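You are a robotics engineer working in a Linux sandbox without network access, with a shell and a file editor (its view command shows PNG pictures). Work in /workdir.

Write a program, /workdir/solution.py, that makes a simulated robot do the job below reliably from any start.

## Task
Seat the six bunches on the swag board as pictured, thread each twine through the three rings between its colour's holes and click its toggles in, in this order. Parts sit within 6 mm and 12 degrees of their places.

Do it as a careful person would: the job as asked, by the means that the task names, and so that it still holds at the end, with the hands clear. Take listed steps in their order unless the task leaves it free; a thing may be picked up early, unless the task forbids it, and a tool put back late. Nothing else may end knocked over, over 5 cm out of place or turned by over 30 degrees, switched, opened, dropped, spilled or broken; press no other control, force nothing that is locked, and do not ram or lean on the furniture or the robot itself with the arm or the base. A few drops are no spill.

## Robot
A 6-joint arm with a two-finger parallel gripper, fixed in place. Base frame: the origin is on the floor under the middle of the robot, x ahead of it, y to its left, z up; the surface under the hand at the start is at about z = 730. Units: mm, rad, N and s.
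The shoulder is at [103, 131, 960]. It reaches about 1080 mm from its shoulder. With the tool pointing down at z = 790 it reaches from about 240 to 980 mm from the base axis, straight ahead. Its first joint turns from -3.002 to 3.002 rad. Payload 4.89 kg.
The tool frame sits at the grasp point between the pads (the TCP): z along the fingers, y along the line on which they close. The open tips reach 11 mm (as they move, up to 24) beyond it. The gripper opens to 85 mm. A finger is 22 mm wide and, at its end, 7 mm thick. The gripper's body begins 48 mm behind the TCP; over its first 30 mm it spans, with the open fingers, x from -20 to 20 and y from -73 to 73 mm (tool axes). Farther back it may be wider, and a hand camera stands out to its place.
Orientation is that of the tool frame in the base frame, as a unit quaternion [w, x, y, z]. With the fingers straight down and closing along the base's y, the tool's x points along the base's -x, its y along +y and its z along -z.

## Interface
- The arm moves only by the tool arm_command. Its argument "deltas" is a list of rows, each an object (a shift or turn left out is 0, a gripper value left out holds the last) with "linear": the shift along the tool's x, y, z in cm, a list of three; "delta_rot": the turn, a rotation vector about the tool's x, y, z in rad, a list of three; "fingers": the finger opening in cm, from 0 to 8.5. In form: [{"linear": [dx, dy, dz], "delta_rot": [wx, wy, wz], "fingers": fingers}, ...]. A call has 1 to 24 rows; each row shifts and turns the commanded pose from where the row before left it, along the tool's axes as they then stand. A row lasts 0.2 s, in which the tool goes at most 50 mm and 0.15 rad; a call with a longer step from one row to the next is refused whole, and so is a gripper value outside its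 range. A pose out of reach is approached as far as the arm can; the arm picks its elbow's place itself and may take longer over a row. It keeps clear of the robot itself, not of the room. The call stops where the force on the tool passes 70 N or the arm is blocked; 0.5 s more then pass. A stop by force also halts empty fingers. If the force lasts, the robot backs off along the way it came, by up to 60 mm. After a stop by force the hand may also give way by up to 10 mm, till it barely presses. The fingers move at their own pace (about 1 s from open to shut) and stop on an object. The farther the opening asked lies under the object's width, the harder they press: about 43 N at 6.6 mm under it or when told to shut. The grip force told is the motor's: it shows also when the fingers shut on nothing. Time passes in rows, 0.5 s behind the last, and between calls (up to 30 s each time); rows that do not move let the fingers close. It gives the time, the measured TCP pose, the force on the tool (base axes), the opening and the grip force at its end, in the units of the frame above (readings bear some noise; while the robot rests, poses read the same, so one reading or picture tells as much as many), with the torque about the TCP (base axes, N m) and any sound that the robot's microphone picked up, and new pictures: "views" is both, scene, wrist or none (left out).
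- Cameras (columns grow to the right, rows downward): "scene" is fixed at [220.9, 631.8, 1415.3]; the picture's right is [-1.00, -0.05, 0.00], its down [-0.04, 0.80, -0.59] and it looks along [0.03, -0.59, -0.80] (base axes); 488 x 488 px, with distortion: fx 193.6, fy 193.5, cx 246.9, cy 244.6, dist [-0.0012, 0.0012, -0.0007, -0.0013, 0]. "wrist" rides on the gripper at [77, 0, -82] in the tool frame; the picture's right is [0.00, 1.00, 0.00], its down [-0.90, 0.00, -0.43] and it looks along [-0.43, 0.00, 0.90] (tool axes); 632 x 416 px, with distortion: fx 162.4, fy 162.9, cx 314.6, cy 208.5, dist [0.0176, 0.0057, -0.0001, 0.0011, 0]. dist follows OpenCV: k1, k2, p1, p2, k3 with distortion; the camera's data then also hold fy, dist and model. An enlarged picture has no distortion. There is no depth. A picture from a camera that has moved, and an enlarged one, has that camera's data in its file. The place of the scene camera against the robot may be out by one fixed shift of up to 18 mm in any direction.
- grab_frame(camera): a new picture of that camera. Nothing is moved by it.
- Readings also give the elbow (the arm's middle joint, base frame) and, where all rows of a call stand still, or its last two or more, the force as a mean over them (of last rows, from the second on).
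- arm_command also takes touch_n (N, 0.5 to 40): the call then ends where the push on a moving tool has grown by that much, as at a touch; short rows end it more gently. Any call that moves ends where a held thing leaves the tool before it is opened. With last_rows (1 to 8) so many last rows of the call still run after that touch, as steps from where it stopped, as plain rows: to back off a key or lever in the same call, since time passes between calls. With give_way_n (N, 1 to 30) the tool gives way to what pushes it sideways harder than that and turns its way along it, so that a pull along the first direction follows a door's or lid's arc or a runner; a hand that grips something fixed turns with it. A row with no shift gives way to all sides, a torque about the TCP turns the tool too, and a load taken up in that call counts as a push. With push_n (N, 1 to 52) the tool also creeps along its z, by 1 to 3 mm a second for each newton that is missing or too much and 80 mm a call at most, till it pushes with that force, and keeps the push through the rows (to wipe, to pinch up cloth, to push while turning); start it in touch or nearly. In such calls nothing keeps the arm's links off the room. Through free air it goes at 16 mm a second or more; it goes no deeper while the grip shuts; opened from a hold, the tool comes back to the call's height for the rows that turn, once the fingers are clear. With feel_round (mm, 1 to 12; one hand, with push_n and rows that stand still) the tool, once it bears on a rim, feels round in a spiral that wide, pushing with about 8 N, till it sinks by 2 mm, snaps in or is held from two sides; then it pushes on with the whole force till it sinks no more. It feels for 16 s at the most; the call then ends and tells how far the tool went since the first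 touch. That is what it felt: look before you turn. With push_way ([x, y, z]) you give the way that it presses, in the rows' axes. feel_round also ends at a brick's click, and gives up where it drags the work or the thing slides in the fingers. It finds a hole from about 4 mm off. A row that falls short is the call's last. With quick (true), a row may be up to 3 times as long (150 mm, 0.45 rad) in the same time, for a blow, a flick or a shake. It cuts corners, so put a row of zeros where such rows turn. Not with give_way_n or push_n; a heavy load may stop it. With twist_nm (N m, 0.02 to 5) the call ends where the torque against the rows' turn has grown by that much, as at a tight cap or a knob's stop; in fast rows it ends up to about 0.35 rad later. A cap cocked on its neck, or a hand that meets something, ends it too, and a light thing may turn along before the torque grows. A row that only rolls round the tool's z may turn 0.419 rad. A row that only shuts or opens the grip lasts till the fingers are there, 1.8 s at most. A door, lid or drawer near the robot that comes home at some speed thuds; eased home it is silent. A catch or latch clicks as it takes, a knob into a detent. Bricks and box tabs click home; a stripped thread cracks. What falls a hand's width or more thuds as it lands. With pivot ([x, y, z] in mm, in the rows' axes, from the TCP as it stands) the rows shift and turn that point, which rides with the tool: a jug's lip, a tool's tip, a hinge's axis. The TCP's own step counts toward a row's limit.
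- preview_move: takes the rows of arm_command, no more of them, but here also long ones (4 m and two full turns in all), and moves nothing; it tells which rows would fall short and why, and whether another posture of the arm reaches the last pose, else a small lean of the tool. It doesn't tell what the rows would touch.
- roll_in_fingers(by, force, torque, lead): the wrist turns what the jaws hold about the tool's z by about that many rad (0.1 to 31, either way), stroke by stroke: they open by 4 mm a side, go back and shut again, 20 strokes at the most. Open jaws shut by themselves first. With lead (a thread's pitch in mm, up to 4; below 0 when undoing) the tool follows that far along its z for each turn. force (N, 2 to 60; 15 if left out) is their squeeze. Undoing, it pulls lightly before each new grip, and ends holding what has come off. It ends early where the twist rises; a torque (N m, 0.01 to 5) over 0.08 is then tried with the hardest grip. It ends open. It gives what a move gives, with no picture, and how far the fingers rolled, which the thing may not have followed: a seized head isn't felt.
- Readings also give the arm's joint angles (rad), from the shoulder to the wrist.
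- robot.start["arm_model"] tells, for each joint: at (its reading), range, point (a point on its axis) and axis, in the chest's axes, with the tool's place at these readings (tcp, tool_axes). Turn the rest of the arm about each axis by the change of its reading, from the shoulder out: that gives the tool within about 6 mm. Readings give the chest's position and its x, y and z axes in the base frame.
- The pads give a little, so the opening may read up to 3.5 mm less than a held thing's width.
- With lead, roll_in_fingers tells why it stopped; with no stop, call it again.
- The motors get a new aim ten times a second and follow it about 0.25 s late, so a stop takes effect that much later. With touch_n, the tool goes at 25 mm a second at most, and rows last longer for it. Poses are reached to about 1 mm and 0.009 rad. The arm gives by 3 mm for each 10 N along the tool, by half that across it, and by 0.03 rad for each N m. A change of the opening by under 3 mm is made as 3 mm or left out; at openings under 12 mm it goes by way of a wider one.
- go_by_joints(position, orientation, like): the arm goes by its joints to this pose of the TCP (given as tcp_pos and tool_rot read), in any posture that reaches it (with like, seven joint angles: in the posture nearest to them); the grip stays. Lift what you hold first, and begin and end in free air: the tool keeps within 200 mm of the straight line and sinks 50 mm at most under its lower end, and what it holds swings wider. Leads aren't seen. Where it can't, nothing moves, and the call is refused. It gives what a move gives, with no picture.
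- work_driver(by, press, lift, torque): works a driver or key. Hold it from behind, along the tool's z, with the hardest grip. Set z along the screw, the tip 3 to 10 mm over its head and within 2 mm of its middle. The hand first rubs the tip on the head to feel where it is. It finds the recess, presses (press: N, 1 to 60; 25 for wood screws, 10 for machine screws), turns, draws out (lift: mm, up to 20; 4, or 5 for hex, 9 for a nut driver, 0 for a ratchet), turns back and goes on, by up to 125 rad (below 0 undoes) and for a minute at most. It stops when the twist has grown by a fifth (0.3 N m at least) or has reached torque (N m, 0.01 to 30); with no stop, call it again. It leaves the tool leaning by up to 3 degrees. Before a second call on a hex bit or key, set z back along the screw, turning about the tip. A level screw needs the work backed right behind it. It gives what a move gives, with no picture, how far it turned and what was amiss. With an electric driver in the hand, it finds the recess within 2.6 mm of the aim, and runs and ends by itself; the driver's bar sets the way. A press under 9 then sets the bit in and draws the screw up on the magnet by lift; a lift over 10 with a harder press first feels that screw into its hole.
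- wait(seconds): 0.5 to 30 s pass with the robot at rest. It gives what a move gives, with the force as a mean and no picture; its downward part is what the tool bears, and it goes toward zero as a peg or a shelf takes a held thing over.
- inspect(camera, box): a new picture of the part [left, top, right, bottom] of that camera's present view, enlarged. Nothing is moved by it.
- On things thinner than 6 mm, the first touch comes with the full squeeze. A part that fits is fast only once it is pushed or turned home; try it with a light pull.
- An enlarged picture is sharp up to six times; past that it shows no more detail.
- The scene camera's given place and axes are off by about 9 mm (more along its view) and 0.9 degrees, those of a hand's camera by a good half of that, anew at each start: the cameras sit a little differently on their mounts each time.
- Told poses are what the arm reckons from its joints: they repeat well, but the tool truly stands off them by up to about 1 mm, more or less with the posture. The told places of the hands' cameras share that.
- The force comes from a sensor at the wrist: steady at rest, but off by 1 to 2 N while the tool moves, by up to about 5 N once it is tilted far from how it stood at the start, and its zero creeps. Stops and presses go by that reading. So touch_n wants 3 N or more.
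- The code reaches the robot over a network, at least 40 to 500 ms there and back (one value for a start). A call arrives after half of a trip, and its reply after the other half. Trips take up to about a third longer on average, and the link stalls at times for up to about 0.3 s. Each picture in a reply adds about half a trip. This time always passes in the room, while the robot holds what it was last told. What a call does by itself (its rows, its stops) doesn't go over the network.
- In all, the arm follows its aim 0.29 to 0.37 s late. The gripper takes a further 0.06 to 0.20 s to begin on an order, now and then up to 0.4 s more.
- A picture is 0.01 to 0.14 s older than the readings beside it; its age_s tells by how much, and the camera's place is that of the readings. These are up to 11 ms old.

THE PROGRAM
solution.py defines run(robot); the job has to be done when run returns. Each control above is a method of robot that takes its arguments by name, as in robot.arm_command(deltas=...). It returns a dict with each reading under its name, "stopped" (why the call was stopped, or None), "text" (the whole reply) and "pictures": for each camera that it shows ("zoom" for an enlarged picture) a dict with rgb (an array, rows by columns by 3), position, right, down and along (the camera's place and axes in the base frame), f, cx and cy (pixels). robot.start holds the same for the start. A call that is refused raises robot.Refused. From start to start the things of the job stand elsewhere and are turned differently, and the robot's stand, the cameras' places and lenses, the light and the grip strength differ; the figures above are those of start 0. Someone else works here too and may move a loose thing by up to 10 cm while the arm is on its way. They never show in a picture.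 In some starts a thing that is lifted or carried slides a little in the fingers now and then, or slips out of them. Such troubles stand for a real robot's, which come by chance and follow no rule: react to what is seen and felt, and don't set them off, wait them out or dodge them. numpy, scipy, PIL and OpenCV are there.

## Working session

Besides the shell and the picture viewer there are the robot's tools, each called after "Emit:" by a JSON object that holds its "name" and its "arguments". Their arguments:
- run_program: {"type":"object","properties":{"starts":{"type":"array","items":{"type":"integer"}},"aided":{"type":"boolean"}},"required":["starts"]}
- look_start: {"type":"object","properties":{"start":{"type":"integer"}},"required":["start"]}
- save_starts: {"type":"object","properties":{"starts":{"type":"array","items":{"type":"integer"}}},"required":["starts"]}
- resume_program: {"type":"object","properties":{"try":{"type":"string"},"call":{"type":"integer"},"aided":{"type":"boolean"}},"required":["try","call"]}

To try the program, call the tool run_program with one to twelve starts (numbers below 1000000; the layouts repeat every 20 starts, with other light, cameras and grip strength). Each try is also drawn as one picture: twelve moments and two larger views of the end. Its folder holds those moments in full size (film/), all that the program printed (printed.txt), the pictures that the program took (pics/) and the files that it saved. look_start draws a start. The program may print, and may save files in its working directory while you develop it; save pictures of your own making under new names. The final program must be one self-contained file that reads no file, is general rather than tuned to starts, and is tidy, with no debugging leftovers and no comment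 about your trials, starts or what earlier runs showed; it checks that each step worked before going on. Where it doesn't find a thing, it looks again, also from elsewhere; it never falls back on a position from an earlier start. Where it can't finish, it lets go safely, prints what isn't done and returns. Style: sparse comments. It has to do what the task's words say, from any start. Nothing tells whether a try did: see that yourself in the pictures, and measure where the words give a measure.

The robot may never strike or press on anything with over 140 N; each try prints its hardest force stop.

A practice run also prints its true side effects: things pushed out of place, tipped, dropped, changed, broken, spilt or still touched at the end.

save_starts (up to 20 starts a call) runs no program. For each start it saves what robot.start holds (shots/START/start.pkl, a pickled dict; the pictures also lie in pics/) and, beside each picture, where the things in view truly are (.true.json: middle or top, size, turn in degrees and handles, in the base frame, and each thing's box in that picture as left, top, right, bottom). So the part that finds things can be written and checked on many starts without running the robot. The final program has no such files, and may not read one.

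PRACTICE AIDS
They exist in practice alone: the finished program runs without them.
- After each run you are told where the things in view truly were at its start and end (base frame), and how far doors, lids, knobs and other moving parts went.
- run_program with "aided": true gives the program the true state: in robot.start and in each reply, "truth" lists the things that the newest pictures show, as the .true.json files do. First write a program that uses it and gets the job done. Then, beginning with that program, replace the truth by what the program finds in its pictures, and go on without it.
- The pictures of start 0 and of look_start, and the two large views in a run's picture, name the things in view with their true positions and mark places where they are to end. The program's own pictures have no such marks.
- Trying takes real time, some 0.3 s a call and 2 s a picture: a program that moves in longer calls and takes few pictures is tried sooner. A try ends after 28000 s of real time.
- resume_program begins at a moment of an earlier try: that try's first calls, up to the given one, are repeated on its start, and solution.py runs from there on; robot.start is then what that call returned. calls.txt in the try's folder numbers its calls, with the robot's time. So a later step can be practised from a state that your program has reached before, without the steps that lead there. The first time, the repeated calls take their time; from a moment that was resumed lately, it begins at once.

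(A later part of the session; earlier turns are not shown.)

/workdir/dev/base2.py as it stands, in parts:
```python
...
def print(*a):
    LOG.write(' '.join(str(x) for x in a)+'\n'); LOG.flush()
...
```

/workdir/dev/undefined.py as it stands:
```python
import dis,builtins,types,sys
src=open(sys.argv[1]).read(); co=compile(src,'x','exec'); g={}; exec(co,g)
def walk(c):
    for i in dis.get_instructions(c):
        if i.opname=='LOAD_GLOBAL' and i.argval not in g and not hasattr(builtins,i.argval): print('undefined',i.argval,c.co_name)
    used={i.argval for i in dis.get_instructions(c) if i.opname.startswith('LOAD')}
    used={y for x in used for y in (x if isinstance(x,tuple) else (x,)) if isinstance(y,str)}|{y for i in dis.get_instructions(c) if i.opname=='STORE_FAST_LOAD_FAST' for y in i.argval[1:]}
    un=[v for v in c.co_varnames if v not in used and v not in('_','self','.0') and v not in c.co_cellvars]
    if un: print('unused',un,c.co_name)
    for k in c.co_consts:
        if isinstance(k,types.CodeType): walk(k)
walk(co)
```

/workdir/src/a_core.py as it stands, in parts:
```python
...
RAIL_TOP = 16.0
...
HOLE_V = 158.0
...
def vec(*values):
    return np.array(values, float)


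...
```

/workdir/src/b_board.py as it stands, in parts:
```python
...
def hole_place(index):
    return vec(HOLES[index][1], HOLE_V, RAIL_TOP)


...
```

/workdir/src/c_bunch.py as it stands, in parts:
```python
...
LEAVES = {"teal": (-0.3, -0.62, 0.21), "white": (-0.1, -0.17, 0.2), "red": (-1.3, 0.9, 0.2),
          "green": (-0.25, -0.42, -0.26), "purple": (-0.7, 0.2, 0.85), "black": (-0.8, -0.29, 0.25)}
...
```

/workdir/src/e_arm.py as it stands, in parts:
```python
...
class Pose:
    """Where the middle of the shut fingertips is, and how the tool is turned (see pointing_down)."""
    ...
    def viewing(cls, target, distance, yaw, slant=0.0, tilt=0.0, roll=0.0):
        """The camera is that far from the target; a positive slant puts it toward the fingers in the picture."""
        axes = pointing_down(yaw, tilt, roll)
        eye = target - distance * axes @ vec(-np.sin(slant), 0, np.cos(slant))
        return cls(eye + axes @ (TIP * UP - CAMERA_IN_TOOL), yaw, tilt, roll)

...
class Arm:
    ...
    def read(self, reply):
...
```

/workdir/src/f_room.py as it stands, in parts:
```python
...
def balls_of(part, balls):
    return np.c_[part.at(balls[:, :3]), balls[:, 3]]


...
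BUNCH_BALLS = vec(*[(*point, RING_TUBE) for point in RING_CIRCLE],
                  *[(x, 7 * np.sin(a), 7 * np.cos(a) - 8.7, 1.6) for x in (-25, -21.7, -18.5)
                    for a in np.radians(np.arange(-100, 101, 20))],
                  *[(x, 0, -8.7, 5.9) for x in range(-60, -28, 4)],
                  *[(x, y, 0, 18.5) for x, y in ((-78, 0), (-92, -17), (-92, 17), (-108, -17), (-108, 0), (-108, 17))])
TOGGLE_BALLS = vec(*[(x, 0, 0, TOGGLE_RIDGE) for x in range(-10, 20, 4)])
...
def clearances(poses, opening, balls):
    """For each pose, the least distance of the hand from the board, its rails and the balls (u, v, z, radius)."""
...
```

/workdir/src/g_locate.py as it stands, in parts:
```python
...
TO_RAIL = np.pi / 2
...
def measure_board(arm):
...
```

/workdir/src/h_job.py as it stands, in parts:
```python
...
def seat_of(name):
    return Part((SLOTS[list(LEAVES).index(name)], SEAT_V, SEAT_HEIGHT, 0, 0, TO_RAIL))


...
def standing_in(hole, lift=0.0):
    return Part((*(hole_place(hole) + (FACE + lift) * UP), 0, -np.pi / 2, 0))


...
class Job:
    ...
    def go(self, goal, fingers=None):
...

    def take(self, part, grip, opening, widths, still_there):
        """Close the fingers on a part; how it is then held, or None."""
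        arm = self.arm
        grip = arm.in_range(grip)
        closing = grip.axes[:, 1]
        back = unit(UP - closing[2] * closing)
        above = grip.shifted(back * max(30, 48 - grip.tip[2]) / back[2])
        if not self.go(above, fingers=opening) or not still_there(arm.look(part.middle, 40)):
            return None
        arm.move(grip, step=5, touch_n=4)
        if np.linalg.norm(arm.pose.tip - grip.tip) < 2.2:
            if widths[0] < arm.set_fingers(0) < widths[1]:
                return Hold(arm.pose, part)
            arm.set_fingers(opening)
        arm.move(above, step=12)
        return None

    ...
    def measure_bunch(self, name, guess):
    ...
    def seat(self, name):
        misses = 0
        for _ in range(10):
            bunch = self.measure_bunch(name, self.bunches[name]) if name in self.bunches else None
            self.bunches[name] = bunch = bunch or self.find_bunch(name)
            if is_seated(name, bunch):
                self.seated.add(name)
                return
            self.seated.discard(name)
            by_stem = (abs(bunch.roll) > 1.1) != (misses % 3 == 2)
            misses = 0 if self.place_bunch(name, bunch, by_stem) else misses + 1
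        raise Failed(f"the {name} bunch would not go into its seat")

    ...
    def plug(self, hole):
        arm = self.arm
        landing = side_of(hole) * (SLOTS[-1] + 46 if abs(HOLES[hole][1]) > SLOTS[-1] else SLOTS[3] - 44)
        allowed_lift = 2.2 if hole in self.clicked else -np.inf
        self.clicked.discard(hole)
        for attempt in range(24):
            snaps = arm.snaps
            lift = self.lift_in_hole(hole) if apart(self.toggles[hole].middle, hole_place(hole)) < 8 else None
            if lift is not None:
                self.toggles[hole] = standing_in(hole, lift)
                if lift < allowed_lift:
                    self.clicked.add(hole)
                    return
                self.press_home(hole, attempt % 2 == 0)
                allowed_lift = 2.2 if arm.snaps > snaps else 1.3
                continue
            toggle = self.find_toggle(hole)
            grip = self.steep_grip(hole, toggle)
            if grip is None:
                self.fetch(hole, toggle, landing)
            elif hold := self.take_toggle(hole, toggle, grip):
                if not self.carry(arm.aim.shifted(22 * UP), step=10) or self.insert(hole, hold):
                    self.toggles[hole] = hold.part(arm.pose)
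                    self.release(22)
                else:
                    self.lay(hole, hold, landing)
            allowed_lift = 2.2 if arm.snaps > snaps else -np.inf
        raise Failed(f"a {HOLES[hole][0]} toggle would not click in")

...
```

```bash
cd /workdir && grep -E '^[^#]|STOP' runs/042_start52/log.txt | dev/f | grep -v -E 'best_grip = None|fetch| tow|draw' | cut -c1-130 | head -70
```

```text
>> #0 thread red
<< #4 mt = [-200.4 123.1 9.6] r-27 p10.1 y35.4 s0.99 | red e [-0.6 1.2 0.8] 92 100
>> #10 nudge 1 [-200.4 123.1 9.6] r-27 p10.1 y35.4 s0.99
<< #20 mt = [-200.8 118.9 8.8] r2 p15.6 y33.9 s0.99 | red e [0.3 1.1 0.4] 102 104
>> #20 line_up 1 [-200.8 118.9 8.8] r2 p15.6 y33.9 s0.99
>> #20 nudge 1 [-200.8 118.9 8.8] r2 p15.6 y33.9 s0.99
#23 move [-216.2 114.6 11.3] [360. 0. 0.] err [ 0.2 -0.3 1.7] F [ 0.3 -1. 0.9] o 0.0 STOP row 10: touch 503.0
<< #30 mt = [-201. 119. 9.3] r2 p15.5 y34.0 s0.99 | red e [0.2 1.2 0.9] 102 104
>> #30 line_up 1 [-201. 119. 9.3] r2 p15.5 y34.0 s0.99
>> #30 nudge 1 [-201. 119. 9.3] r2 p15.5 y34.0 s0.99
#33 move [-216.4 114.7 11.8] [360. 0. 0.] err [ 0.2 -0.3 1.2] F [ 0.8 -0.2 1.8] o 0.0 STOP row 10: touch 528.8
<< #40 mt = [-200.9 118.8 9. ] r1 p14.3 y34.2 s0.98 | red e [0.2 1.1 0.5] 102 104
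>> #40 nudge 1 [-200.9 118.8 9. ] r1 p14.3 y34.2 s0.98
#43 move [-212.4 114.5 11.7] [450. 0. 0.] err [0.4 0.5 1.1] F [ 0.3 -0.6 1.7] o 0.0 STOP row 10: touch 552.7
<< #50 mt = [-201.1 118.9 8.8] r1 p14.7 y34.3 s0.99 | red e [0.1 1.2 0.3] 102 104
>> #50 nudge 1 [-201.1 118.9 8.8] r1 p14.7 y34.3 s0.99
<< #60 mt = [-201.8 119.1 8.9] r-8 p11.5 y35.3 s0.98 | red e [0.1 0.8 1.2] 105 101
>> #60 line_up 1 [-201.8 119.1 8.9] r-8 p11.5 y35.3 s0.98
>> #60 nudge 1 [-201.8 119.1 8.9] r-8 p11.5 y35.3 s0.98
<< #70 mt = [-201.3 119.3 6.5] r0 p0.0 y34.4 s0.98 | red e [-0.1 0.3 -1.1] 115 96
>> #70 line_up 1 [-201.3 119.3 6.5] r0 p0.0 y34.4 s0.98
>> #70 nudge 1 [-201.3 119.3 6.5] r0 p0.0 y34.4 s0.98
#73 move [-202.9 119.9 11.1] [360. 0. 0.] err [0.3 0. 2.8] F [ 0.1 -0.6 0.6] o 0.0 STOP row 10: touch 632.0
<< #80 mt = [-201.5 119.3 6.5] r0 p0.0 y32.1 s0.98 | red e [ 0.6 0.8 -1.1] 115 95
>> #80 nudge 1 [-201.5 119.3 6.5] r0 p0.0 y32.1 s0.98
#83 move [-204.2 115. 11.1] [450. 0. 0.] err [0.1 0. 1.7] F [ 0.3 -0.1 1.3] o 0.0 STOP row 10: touch 657.2
<< #90 mt = [-201.4 119.2 6.5] r0 p0.0 y33.1 s0.97 | red e [ 0.7 0.7 -1.1] 116 95
>> #90 nudge 1 [-201.4 119.2 6.5] r0 p0.0 y33.1 s0.97
#93 move [-213.1 114.8 11.1] [450. 0. 0.] err [ 0.3 -0.5 1. ] F [ 0.8 -0.6 0.1] o 0.0 STOP row 10: touch 681.0
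<< #100 mt = [-201.6 119.3 6.5] r0 p0.0 y32.5 s0.97 | red e [ 0.5 0.8 -1.1] 114 95
>> #100 line_up 1 [-201.6 119.3 6.5] r0 p0.0 y32.5 s0.97
>> #100 nudge 1 [-201.6 119.3 6.5] r0 p0.0 y32.5 s0.97
#103 move [-217.3 110.5 11.1] [360. 0. 0.] err [ 0.2 -1. 1.2] F [ 0.6 -0.3 0.6] o 0.0 STOP row 10: touch 708.6
<< #110 mt = [-209.6 124.1 10.2] r-2 p23.0 y48.0 s0.94 | red e [-0. 0.6 0.4] -8 113
<< #111 best_grip = [Pose([-216. 117.4 8. ],[ 44.8 -12.8 -7.4]), body, 20.00]
#114 move [-216. 117.4 8. ] [ 45. -13. -7.] err [ 0.3 -0.3 1.8] F [ 2.1 -0.4 1.1] o 20.1 STOP row 9: touch 730.8
<< #115 take = Hold([ 9.4 -0. -1.7],-36)
>> #116 lay 1 Hold([ 9.4 -0. -1.7],-36) -231.00
#119 move [-239.6 156.5 27. ] [ 0. -36. 0.] err [-0.5 0.2 1.2] F [ 1.4 0.4 -0.6] o 13.3 STOP row 3: touch 739.1
<< #125 mt = [-232.3 159.7 22.5] r0 p0.0 y0.7 s0.99 | red e [-0.5 1.3 0.9] -89 90
>> #126 seat white
<< #130 measure_bunch = [-184.5 127.8 17.6] r0 p-0.4 y89.5 s0.75 | bud err [-0.1 2.5 0.3] -1 0
>> #130 feed 1 [-232.3 159.7 22.5] r0 p0.0 y0.7 s0.99 Pose([-242.8 159.6 18.8],[0.7 0. 0. ]) [-184.5 127.8 17.6] r0 p-0.4 y89.5 s0
<< #134 take = Hold([10.4 0. -3.5],0)
<< #143 mt = [-192.6 128.2 10.1] r4 p23.3 y-7.1 s0.90 | red e [-0.1 1.1 0.2] -60 114
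<< #144 best_grip = [Pose([-164.3 124.7 13.5],[-7.1 -0.7 0. ]), pin, 12.00]
<< #148 take = Hold([-28. -0. 4.2],-24)
>> #150 lay 1 Hold([-28. -0. 4.2],-24) -140.49
<< #159 mt = [-139.6 157.7 22.5] r0 p0.0 y0.1 s0.99 | red e [-0.5 1.5 0.9] -91 90
>> #166 seat red
<< #170 measure_bunch = [-95.6 127.6 17.5] r0 p-0.5 y90.1 s0.79 | berry err [-0.4 3. 0.4] 0 0
>> #170 feed 1 [-139.6 157.7 22.5] r0 p0.0 y0.1 s0.99 Pose([-150.1 157.7 18.8],[0.1 0. 0. ]) [-95.6 127.6 17.5] r0 p-0.5 y90.1 s0.
<< #174 take = Hold([10.7 0. -3.2],0)
<< #183 mt = [-104. 130.2 10.4] r7 p19.9 y-13.4 s0.97 | red e [-0.6 1.3 0.3] -55 110
<< #184 best_grip = [Pose([-77.4 123.9 12.6],[-13.4 -4.1 0. ]), pin, 12.00]
<< #188 take = Hold([-27. -0. 4.9],-24)
>> #190 lay 1 Hold([-27. -0. 4.9],-24) -51.57
<< #202 mt = [-53.4 158.3 22.5] r0 p0.0 y51.8 s0.99 | red e [-0.8 1.4 0.9] -38 90
>> #208 survey
END [('willow', ([-275.4, 73.5, 17.6]), -1, 0), ('bud', ([-184.8, 73.5, 17.6]), -1, 0), ('berry', ([-95. , 74.2, 17.6]), -1, 0), (
DONE
```

```bash
cd /workdir && echo '["041_start52","thread","red",["teal","white","red","green","purple","black"],[-160,120,18]]' > dev/args.json
```

```text
(no output)
```

Emit:
{"name": "resume_program", "arguments": {"try": "041_start52", "call": 412, "aided": true}}

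```text
start 52: the program ran to its end; ended at 984 s after 172 calls; force stops 0; side effects: none; picture: runs/043_start52/film.png
truly, at the start (base frame, mm): ringed willow bunch middle [575.0, -472.0, 759.0], turned 45.0 degrees; ringed bud bunch middle [723.0, -324.0, 759.0], turned 45.0 degrees; ringed berry bunch middle [426.0, -621.0, 759.0], turned 45.0 degrees; ringed fern bunch middle [797.0, -249.0, 759.0], turned 45.0 degrees; ringed heather bunch middle [500.0, -546.0, 759.0], turned 45.0 degrees; ringed eucalyptus bunch middle [649.0, -398.0, 759.0], turned 45.0 degrees; red twine middle [286.0, -626.0, 743.0]; red toggle middle [369.0, -739.0, 747.0], turned 45.0 degrees; red toggle middle [400.0, -708.0, 747.0], turned 45.0 degrees; blue twine middle [802.0, -110.0, 743.0]; blue toggle middle [916.0, -192.0, 747.0], turned 45.0 degrees; blue toggle middle [885.0, -223.0, 747.0], turned 45.0 degrees; swag board middle [544.0, -368.0, 743.0], turned 45.0 degrees
truly, at the end (base frame, mm): ringed willow bunch middle [298.0, -507.0, 759.0], turned 44.0 degrees; ringed bud bunch middle [362.0, -443.0, 760.0], turned 45.0 degrees; ringed berry bunch middle [426.0, -380.0, 759.0], turned 45.0 degrees; ringed fern bunch middle [560.0, -246.0, 759.0], turned 45.0 degrees; ringed heather bunch middle [625.0, -182.0, 759.0], turned 45.0 degrees; ringed eucalyptus bunch middle [686.0, -116.0, 759.0], turned 45.0 degrees; red twine middle [272.0, -561.0, 744.0]; red toggle middle [370.0, -738.0, 747.0], turned 45.0 degrees; red toggle middle [351.0, -390.0, 748.0], turned 164.0 degrees; blue twine middle [805.0, -109.0, 743.0]; blue toggle middle [918.0, -191.0, 747.0], turned 45.0 degrees; blue toggle middle [887.0, -222.0, 747.0], turned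 45.0 degrees; swag board middle [547.0, -366.0, 743.0], turned 45.0 degrees
FAILED the white bunch would not go into its seat
```

```bash
cd /workdir && grep -E '^[^#]|STOP' runs/043_start52/log.txt | dev/f | grep -v -E 'best_grip = None|fetch| tow|draw' | cut -c1-130 | head -50
```

```text
>> #0 thread red
<< #14 mt = None
>> #14 seat white
<< #18 measure_bunch = None
>> #18 find_bunch white
<< #24 measure_bunch = None
<< #30 measure_bunch = None
<< #34 measure_bunch = [-150.9 122.3 33.1] r0 p7.0 y64.7 s0.73 | bud err [0.7 2.3 0.2] -25 7
<< #34 find_bunch = [-150.9 122.3 33.1] r0 p7.0 y64.7 s0.73 | bud err [0.7 2.3 0.2] -25 7
>> #34 place_bunch white [-150.9 122.3 33.1] r0 p7.0 y64.7 s0.73 False
<< #38 take = Hold([0.3 0. 1.7],-7)
#42 move [-185.1 128. 17.5] [90. -7. -0.] err [ 0.6 -1.1 8.5] F [ 1. -0.7 1.9] o 4.9 STOP row 5: touch 811.7
<< #44 place_bunch = True
<< #48 measure_bunch = [-182.4 127.7 21.4] r0 p1.8 y90.4 s0.77 | bud err [-0. 2.4 0.1] 0 2
>> #48 place_bunch white [-182.4 127.7 21.4] r0 p1.8 y90.4 s0.77 False
<< #52 take = Hold([-0.1 0. 2.4],-2)
#56 move [-185.3 128.1 18.2] [90. -2. 0.] err [1.4 0.4 7.9] F [ 3.7 -1.4 -1.2] o 5.3 STOP row 5: touch 830.4
<< #58 place_bunch = True
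<< #62 measure_bunch = [-182.4 128.4 21.9] r0 p1.6 y90.2 s0.77 | bud err [0.5 2.4 0.8] 0 2
>> #62 place_bunch white [-182.4 128.4 21.9] r0 p1.6 y90.2 s0.77 False
<< #66 take = Hold([ 0.2 -0. 2.5],-2)
#70 move [-185. 127.9 18.3] [90. -2. 0.] err [ 0.3 -0.5 9.1] F [0.3 0.1 0.6] o 4.9 STOP row 6: touch 849.4
<< #72 place_bunch = True
<< #76 measure_bunch = [-182.5 127.7 21.4] r0 p1.8 y90.4 s0.78 | bud err [-0.1 2.4 0.1] 0 2
>> #76 place_bunch white [-182.5 127.7 21.4] r0 p1.8 y90.4 s0.78 False
<< #80 take = Hold([ 0.1 -0. 2.2],-2)
#84 move [-185.1 128.2 18. ] [90. -2. -0.] err [ 0.6 -0.4 9.7] F [ 1.1 -1.3 0. ] o 4.9 STOP row 5: touch 868.4
<< #86 place_bunch = True
<< #90 measure_bunch = [-182. 131.7 18.9] r0 p0.4 y90.2 s0.74 | bud err [-0.6 2.8 -0. ] 0 0
>> #90 place_bunch white [-182. 131.7 18.9] r0 p0.4 y90.2 s0.74 False
<< #94 take = Hold([-0.2 0. 2.3],-1)
#98 move [-185.1 128.3 18.1] [90. -1. 0.] err [ 0.3 -0.7 8.6] F [ 1.8 -1.1 1. ] o 4.9 STOP row 6: touch 886.8
<< #100 place_bunch = True
<< #104 measure_bunch = [-182.4 127.9 19.4] r0 p0.9 y90.4 s0.75 | bud err [ 0. 2.6 -0.1] 0 1
>> #104 place_bunch white [-182.4 127.9 19.4] r0 p0.9 y90.4 s0.75 False
<< #108 take = Hold([0.3 0. 2.2],-1)
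#112 move [-185. 127.6 18. ] [90. -1. -0.] err [ 0.9 -0.4 8.2] F [ 3. -0.6 -0.6] o 5.3 STOP row 6: touch 905.6
<< #114 place_bunch = True
<< #118 measure_bunch = [-182.5 128.4 18.5] r0 p0.6 y90.3 s0.75 | bud err [-0.2 3.1 -0.7] 0 0
>> #118 place_bunch white [-182.5 128.4 18.5] r0 p0.6 y90.3 s0.75 False
<< #122 take = Hold([-0.2 -0. 2.3],-0)
#126 move [-185. 128.1 18.1] [90. -0. 0.] err [-0.1 -1. 8.3] F [0.9 0.1 0.5] o 4.9 STOP row 5: touch 924.5
<< #128 place_bunch = True
<< #132 measure_bunch = [-182.4 131.6 17.9] r0 p0.3 y91.4 s0.74 | bud err [ 0.2 2.7 -0. ] 1 0
>> #132 place_bunch white [-182.4 131.6 17.9] r0 p0.3 y91.4 s0.74 False
<< #136 take = Hold([ 0.1 -0. 2. ],-0)
#140 move [-185. 127.9 17.8] [90. -0. 0.] err [ 0.3 -1.3 7.7] F [ 1.7 -1.4 0.8] o 4.9 STOP row 5: touch 943.5
<< #142 place_bunch = True
<< #146 measure_bunch = [-181.8 127.2 19.6] r0 p0.8 y89.7 s0.75 | bud err [0.7 2.5 0.2] 0 1
>> #146 place_bunch white [-181.8 127.2 19.6] r0 p0.8 y89.7 s0.75 False
```

```bash
cd /workdir && cat src/g_locate.py src/b_board.py
```

```text
# ---------------------------------------------------------------- measuring the board

TO_RAIL = np.pi / 2


def locate_board(arm):
    """Find the board, then measure it and the hand camera's mounting on the four discs."""
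    views = [View(picture, Frame()) for picture in arm.robot.start["pictures"].values()]
    for attempt in range(4):
        for guess in board_guesses(views):
            arm.use_frame(guess)
            arm.move(Pose((40 * attempt, 0, 230 + 30 * attempt), TO_RAIL), fingers=30)
            ends = vec((-470, HOLE_V, RAIL_TOP), (0, HOLE_V, RAIL_TOP), (470, HOLE_V, RAIL_TOP))
            frame = frame_from_discs([arm.look(ends[:2], 60), arm.look(ends[1:], 60)], guess)
            if frame is not None:
                arm.use_frame(frame)
                if measure_board(arm):
                    return
            views.append(View(arm.look().picture, Frame()))
        views.append(View(arm.robot.grab_frame(camera="scene")["pictures"]["scene"], Frame()))
    raise Failed("the swag board was not found")


def measure_board(arm):
    middle = vec(0, HOLE_V, RAIL_TOP)
    stations = [((1, 2), Pose.viewing(middle, 250, TO_RAIL)),
                ((0,), Pose.viewing(hole_place(0), 160, TO_RAIL)),
                ((1, 2), Pose.viewing(middle, 175, 0.15, 0.2, -0.45)),
                ((1, 2), Pose.viewing(middle, 150, TO_RAIL, -0.2)),
                ((1, 2), Pose.viewing(middle, 175, np.pi - 0.15, 0.2, -0.45)),
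                ((3,), Pose.viewing(hole_place(3), 160, TO_RAIL))]
    sightings = []
    for holes, station in stations:
        arm.move(station)
        view = arm.look([hole_place(hole) for hole in holes], 28)
        for hole in holes:
            sightings += [(view.picture, hole, rim) for place, rim in find_discs(view, HOLES[hole][0])
                          if np.linalg.norm(place - hole_place(hole)) < 25]
    if len(sightings) < 8 or not {0, 3} & {hole for _, hole, _ in sightings}:
        return False
    frame, mount, misfit = calibrate(sightings, arm.frame)
    if misfit > 0.6:
        return False
    arm.mount = mount
    arm.use_frame(frame)
    return True


# ---------------------------------------------------------------- finding the board

def board_guesses(views):
    """Likely frames of the board: a pale wooden oblong with the blue table all round it."""
    cell, reach = 10.0, 1300.0
    z = TABLE_HEIGHT + BOARD_THICKNESS
    grid = level_grid((-reach, -reach), (reach, reach), cell, z)
    inside, around = np.zeros((2,) + grid.shape[:2], np.float32)
    for view in views:
        pixels = view.project(grid)
        red, green, blue = np.moveaxis(view.sample(view.logs, pixels), -1, 0)
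        seen = view.shows(pixels) & (np.maximum(red, blue) > np.log(55))
        wood = (red - blue > 0.2) & (red - green < 0.3)
        table = (blue - red > 0.25) & (blue - green > 0.12)
        inside += seen * (wood - 2.0 * table - 0.2 * ~wood)
        around += seen * (table - 1.0 * wood - 0.3 * ~table)
    window = level_grid((-550, -550), (551, 551), cell, 0)
    guesses = []
    for yaw in np.radians(np.arange(0, 180, 3)):
        beyond = (np.abs((window @ rot_z(yaw))[..., :2]) - BOARD_HALF).max(-1)
        score = (cv2.filter2D(inside, -1, np.float32(beyond < 0), borderType=cv2.BORDER_CONSTANT)
                 + cv2.filter2D(around, -1, np.float32((beyond > 5) & (beyond < 75)), borderType=cv2.BORDER_CONSTANT))
        score[np.linalg.norm(grid[..., :2], axis=-1) > 950] = -np.inf
        best = np.unravel_index(score.argmax(), score.shape)
        facing = yaw if grid[best] @ rot_z(yaw)[:, 1] < 0 else yaw + np.pi
        guesses.append((score[best], Frame(grid[best], wrap(facing))))
    distinct = []
    for _, frame in sorted(guesses, key=lambda guess: -guess[0]):
        if all(np.linalg.norm(frame.origin - other.origin) > 150 or abs(wrap(frame.yaw - other.yaw)) > 0.4
               for other in distinct):
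            distinct.append(frame)
    return distinct[:3]


def dye(view, colour):
    """How strongly each pixel leans to a twine's colour; wood lies well under zero."""
    red, green, blue = np.moveaxis(view.logs, -1, 0)
    if colour == "blue":
        return blue - 0.5 * (red + green) - 0.12
    return red + 0.9 * blue - 1.9 * green - 0.36


def find_discs(view, colour):
    """The coloured discs round the holes, each as (middle, pixels on its rim)."""
    strength = dye(view, colour)
    outlines, _ = cv2.findContours(np.uint8(strength > 0), cv2.RETR_LIST, cv2.CHAIN_APPROX_NONE)
    angles = np.linspace(0, 2 * np.pi, 48, endpoint=False)
    spokes = np.stack([np.cos(angles), np.sin(angles), 0 * angles], -1)
    radii = np.linspace(DISC_RADIUS - 3.5, DISC_RADIUS + 3.0, 40)
    discs = []
    for outline in outlines:
        pixels = outline[:, 0].astype(float)
        if len(pixels) < 16 or not view.shows(pixels).all():
            continue
        rim = view.on_level(pixels, RAIL_TOP)
        middle = (rim.min(0) + rim.max(0)) / 2
        spread = np.linalg.norm(rim - middle, axis=1)
        if abs(spread.mean() - DISC_RADIUS) > 2.5 or spread.std() > 1.3:
            continue
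        profile = view.sample(strength, view.project(middle + spokes[:, None] * radii[:, None]))
        inner, outer = profile[:, :5].mean(1, keepdims=True), profile[:, -4:].mean(1, keepdims=True)
        share = np.clip((profile - outer) / np.maximum(inner - outer, 1e-3), 0, 1).mean(1)
        edge = middle + spokes * (radii[0] + share * (radii[-1] - radii[0]))[:, None]
        discs.append((middle, view.project(edge)))
    return discs


def hole_place(index):
    return vec(HOLES[index][1], HOLE_V, RAIL_TOP)


def frame_from_discs(views, frame):
    """The board's frame from three or more of its four discs, or None."""
    found = {colour: [middle for view in views for middle, _ in find_discs(view, colour)]
             for colour in ("red", "blue")}
    best = (2, 0.0, None)
    for first, second in ((0, 2), (0, 3), (1, 3)):
        for red in found["red"]:
            for blue in found["blue"]:
                span = HOLES[second][1] - HOLES[first][1]
                misfit = abs(np.linalg.norm(blue - red) / span - 1)
                if misfit > 0.07:
                    continue
                along = (blue - red) / span
                middle = red - along * HOLES[first][1]
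                count = sum(any(np.linalg.norm(middle + along * u - other) < 14 for other in found[colour])
                            for colour, u in HOLES)
                if (count, -misfit) > best[:2]:
                    yaw = heading(along)
                    origin = middle - rot_z(yaw) @ vec(0, HOLE_V, RAIL_TOP)
                    best = (count, -misfit, Frame(frame.to_base(origin), frame.yaw + yaw))
    return best[2]


def calibrate(sightings, frame):
    """The board's frame and the camera's mounting error that best explain (picture, hole, rim) sightings."""
    def unpack(x):
        return Frame(frame.origin + x[6:9], frame.yaw + x[9]), x[:6]

    def misfits(x):
        trial, mount = unpack(x)
        rims = [np.linalg.norm(View(picture, trial, mount).on_level(rim, RAIL_TOP) - hole_place(hole), axis=1)
                for picture, hole, rim in sightings]
        return np.concatenate([np.concatenate(rims) - x[10], x[:3] / 20, x[3:6] * 5])

    fit = least_squares(misfits, np.r_[np.zeros(10), DISC_RADIUS], loss="soft_l1", f_scale=0.4,
                        x_scale=[1, 1, 1, 0.01, 0.01, 0.01, 1, 1, 1, 0.01, 1])
    return (*unpack(fit.x), float(np.median(np.abs(fit.fun))))
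```

```bash
cd /workdir && cat > dev/t_st.py <<'EOF'
exec(open('/workdir/dev/data.py').read())
balls=np.vstack([balls_of(seat_of(n),BUNCH_BALLS) for n in LEAVES]+[balls_of(standing_in(h),TOGGLE_BALLS) for h in range(4)])
middle = vec(0, HOLE_V, RAIL_TOP)
st=[Pose((0,0,200),TO_RAIL),Pose.viewing(middle, 250, TO_RAIL),Pose.viewing(hole_place(0), 160, TO_RAIL),Pose.viewing(middle, 175, 0.15, 0.2, -0.45),Pose.viewing(middle, 150, TO_RAIL, -0.2),Pose.viewing(middle, 175, np.pi - 0.15, 0.2, -0.45),Pose.viewing(hole_place(3), 160, TO_RAIL)]
for a,b in zip(st,st[1:]):
    ps=[Pose(a.tip+(b.tip-a.tip)*s,*(a.angles+(b.angles-a.angles)*s)) for s in np.linspace(0,1,30)]
    print(b.tip, clearances(ps,30,balls).min().round(1))
EOF
python3 dev/t_st.py
```

```text
[ -0.  81. 160.] 147.0
[-345.   81.   70.] 47.4
[ -9.4 156.6  93.4] 40.0
[-0.  51.2 57. ] 35.8
[  9.4 156.6  93.4] 35.8
[345.  81.  70.] 40.0
```

```bash
cd /workdir && python3 - <<'EOF'
p='src/h_job.py'; s=open(p).read()
def rep(a,b):
    global s
    assert s.count(a)==1,a
    s=s.replace(a,b)
rep('''    def take(self, part, grip, opening, widths, still_there):''','''    def measure_board_again(self):
        """The board lies loose and may have been pushed a little."""
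        self.go(Pose((0, 0, 160), TO_RAIL), fingers=30)
        measure_board(self.arm)

    def take(self, part, grip, opening, widths, still_there):''')
rep('''        for _ in range(10):
            bunch = self.measure_bunch(''','''        for attempt in range(12):
            if attempt == 4:
                self.measure_board_again()
            bunch = self.measure_bunch(''')
rep('''        for attempt in range(24):
            snaps = arm.snaps
''','''        for attempt in range(30):
            if attempt == 8:
                self.measure_board_again()
            snaps = arm.snaps
''')
open(p,'w').write(s)
EOF
cat src/[a-h]_*.py > /tmp/all.py && python3 dev/undefined.py /tmp/all.py; awk 'length>120' /tmp/all.py; dev/mk e12
```

```text
(no output)
```

Emit:
{"name": "resume_program", "arguments": {"try": "041_start52", "call": 412, "aided": true}}

```text
start 52: the program ran to its end; ended at 1120 s after 251 calls; force stops 0; side effects: none; picture: runs/044_start52/film.png
truly, at the start (base frame, mm): ringed willow bunch middle [575.0, -472.0, 759.0], turned 45.0 degrees; ringed bud bunch middle [723.0, -324.0, 759.0], turned 45.0 degrees; ringed berry bunch middle [426.0, -621.0, 759.0], turned 45.0 degrees; ringed fern bunch middle [797.0, -249.0, 759.0], turned 45.0 degrees; ringed heather bunch middle [500.0, -546.0, 759.0], turned 45.0 degrees; ringed eucalyptus bunch middle [649.0, -398.0, 759.0], turned 45.0 degrees; red twine middle [286.0, -626.0, 743.0]; red toggle middle [369.0, -739.0, 747.0], turned 45.0 degrees; red toggle middle [400.0, -708.0, 747.0], turned 45.0 degrees; blue twine middle [802.0, -110.0, 743.0]; blue toggle middle [916.0, -192.0, 747.0], turned 45.0 degrees; blue toggle middle [885.0, -223.0, 747.0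], turned 45.0 degrees; swag board middle [544.0, -368.0, 743.0], turned 45.0 degrees
truly, at the end (base frame, mm): ringed willow bunch middle [298.0, -507.0, 759.0], turned 44.0 degrees; ringed bud bunch middle [362.0, -442.0, 759.0], turned 45.0 degrees; ringed berry bunch middle [425.0, -379.0, 759.0], turned 45.0 degrees; ringed fern bunch middle [560.0, -246.0, 759.0], turned 45.0 degrees; ringed heather bunch middle [625.0, -182.0, 759.0], turned 45.0 degrees; ringed eucalyptus bunch middle [686.0, -116.0, 759.0], turned 45.0 degrees; red twine middle [311.0, -487.0, 750.0]; red toggle middle [346.0, -699.0, 747.0], turned 30.0 degrees; red toggle middle [393.0, -288.0, 763.0], turned -1.0 degrees; blue twine middle [805.0, -109.0, 743.0]; blue toggle middle [918.0, -191.0, 747.0], turned 45.0 degrees; blue toggle middle [887.0, -222.0, 747.0], turned 45.0 degrees; swag board middle [547.0, -366.0, 743.0], turned 45.0 degrees; swag leaflet middle [765.0, -711.0, 863.0], turned -146.0 degrees
```

```bash
cd /workdir && grep -E '^[^#]|STOP' runs/044_start52/log.txt | dev/f | grep -E 'measure_bunch|mt =|>> .* (feed|nudge|roll|line)|DONE|FAIL' | cut -c1-120 | head -50
```

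```text
<< #14 mt = None
<< #18 measure_bunch = None
<< #24 measure_bunch = None
<< #30 measure_bunch = None
<< #34 measure_bunch = [-150.8 122.3 32.8] r0 p7.2 y64.7 s0.73 | bud err [ 0.8 2.3 -0.3] -25 7
<< #48 measure_bunch = [-182.4 127.2 22.1] r0 p2.2 y90.4 s0.76 | bud err [0.7 2.6 0.4] 0 2
<< #62 measure_bunch = [-182. 130. 24.1] r0 p3.6 y91.9 s0.77 | bud err [ 0.3 3.4 -0.8] 2 3
<< #76 measure_bunch = [-182.4 128.3 22.8] r0 p3.1 y90.8 s0.76 | bud err [-0.3 2.3 -0.6] 1 3
<< #103 measure_bunch = [-185.6 127.8 22.1] r0 p2.2 y89.7 s0.74 | bud err [-0.1 3.3 -0.9] 0 2
<< #117 measure_bunch = [-185.6 127.6 17.3] r0 p-0.5 y90.0 s0.76 | bud err [-0.4 2.4 -0.1] 0 0
<< #121 measure_bunch = [-95.7 127.5 17.2] r0 p-0.7 y90.0 s0.77 | berry err [-0.3 2.8 -0. ] 0 0
<< #127 mt = [-165.1 116.8 10.2] r2 p27.0 y27.6 s0.94 | red e [-0.4 1.3 0.3] 80 116
<< #148 mt = [-231.4 154.8 22.5] r0 p0.0 y0.8 s0.99 | red e [-0.6 0.9 0.6] 90 90
<< #153 measure_bunch = [-185.5 127.3 17.5] r0 p-1.4 y89.8 s0.74 | bud err [0. 2.8 0.8] 0 0
>> #153 feed 1 [-231.4 154.8 22.5] r0 p0.0 y0.8 s0.99 Pose([-241.9 154.6 18.8],[0.8 0. 0. ]) [-185.5 127.3 17.5] r0 p-1.
<< #166 mt = [-181.7 128.8 12.2] r11 p-21.5 y-2.2 s0.98 | red e [-0.8 1.4 0.6] 110 69
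<< #180 mt = [-196.2 130.4 9.8] r10 p16.3 y-13.4 s0.96 | red e [-0.4 1.5 0.1] 60 107
<< #196 mt = [-140.6 158.4 22.5] r0 p0.0 y0.9 s0.99 | red e [-0.3 1.4 0.6] 90 90
<< #207 measure_bunch = [-95.7 127.6 17.4] r0 p-1.1 y89.8 s0.76 | berry err [-0.6 2.8 0.5] 0 0
>> #207 feed 1 [-140.6 158.4 22.5] r0 p0.0 y0.9 s0.99 Pose([-151.1 158.2 18.8],[0.9 0. 0. ]) [-95.7 127.6 17.4] r0 p-1.1
<< #220 mt = [-106.7 126.7 10.1] r-7 p19.4 y5.5 s0.96 | red e [-0.7 1.1 0.6] 64 109
<< #239 mt = [-57. 159.2 22.5] r0 p0.0 y43.6 s0.99 | red e [0. 0.9 0.6] -46 90
DONE
```

```bash
cd /workdir && rm -rf src_bak_044 && cp -r src src_bak_044 && echo 11 > dev/seed && dev/mk inj
```

```text
(no output)
```

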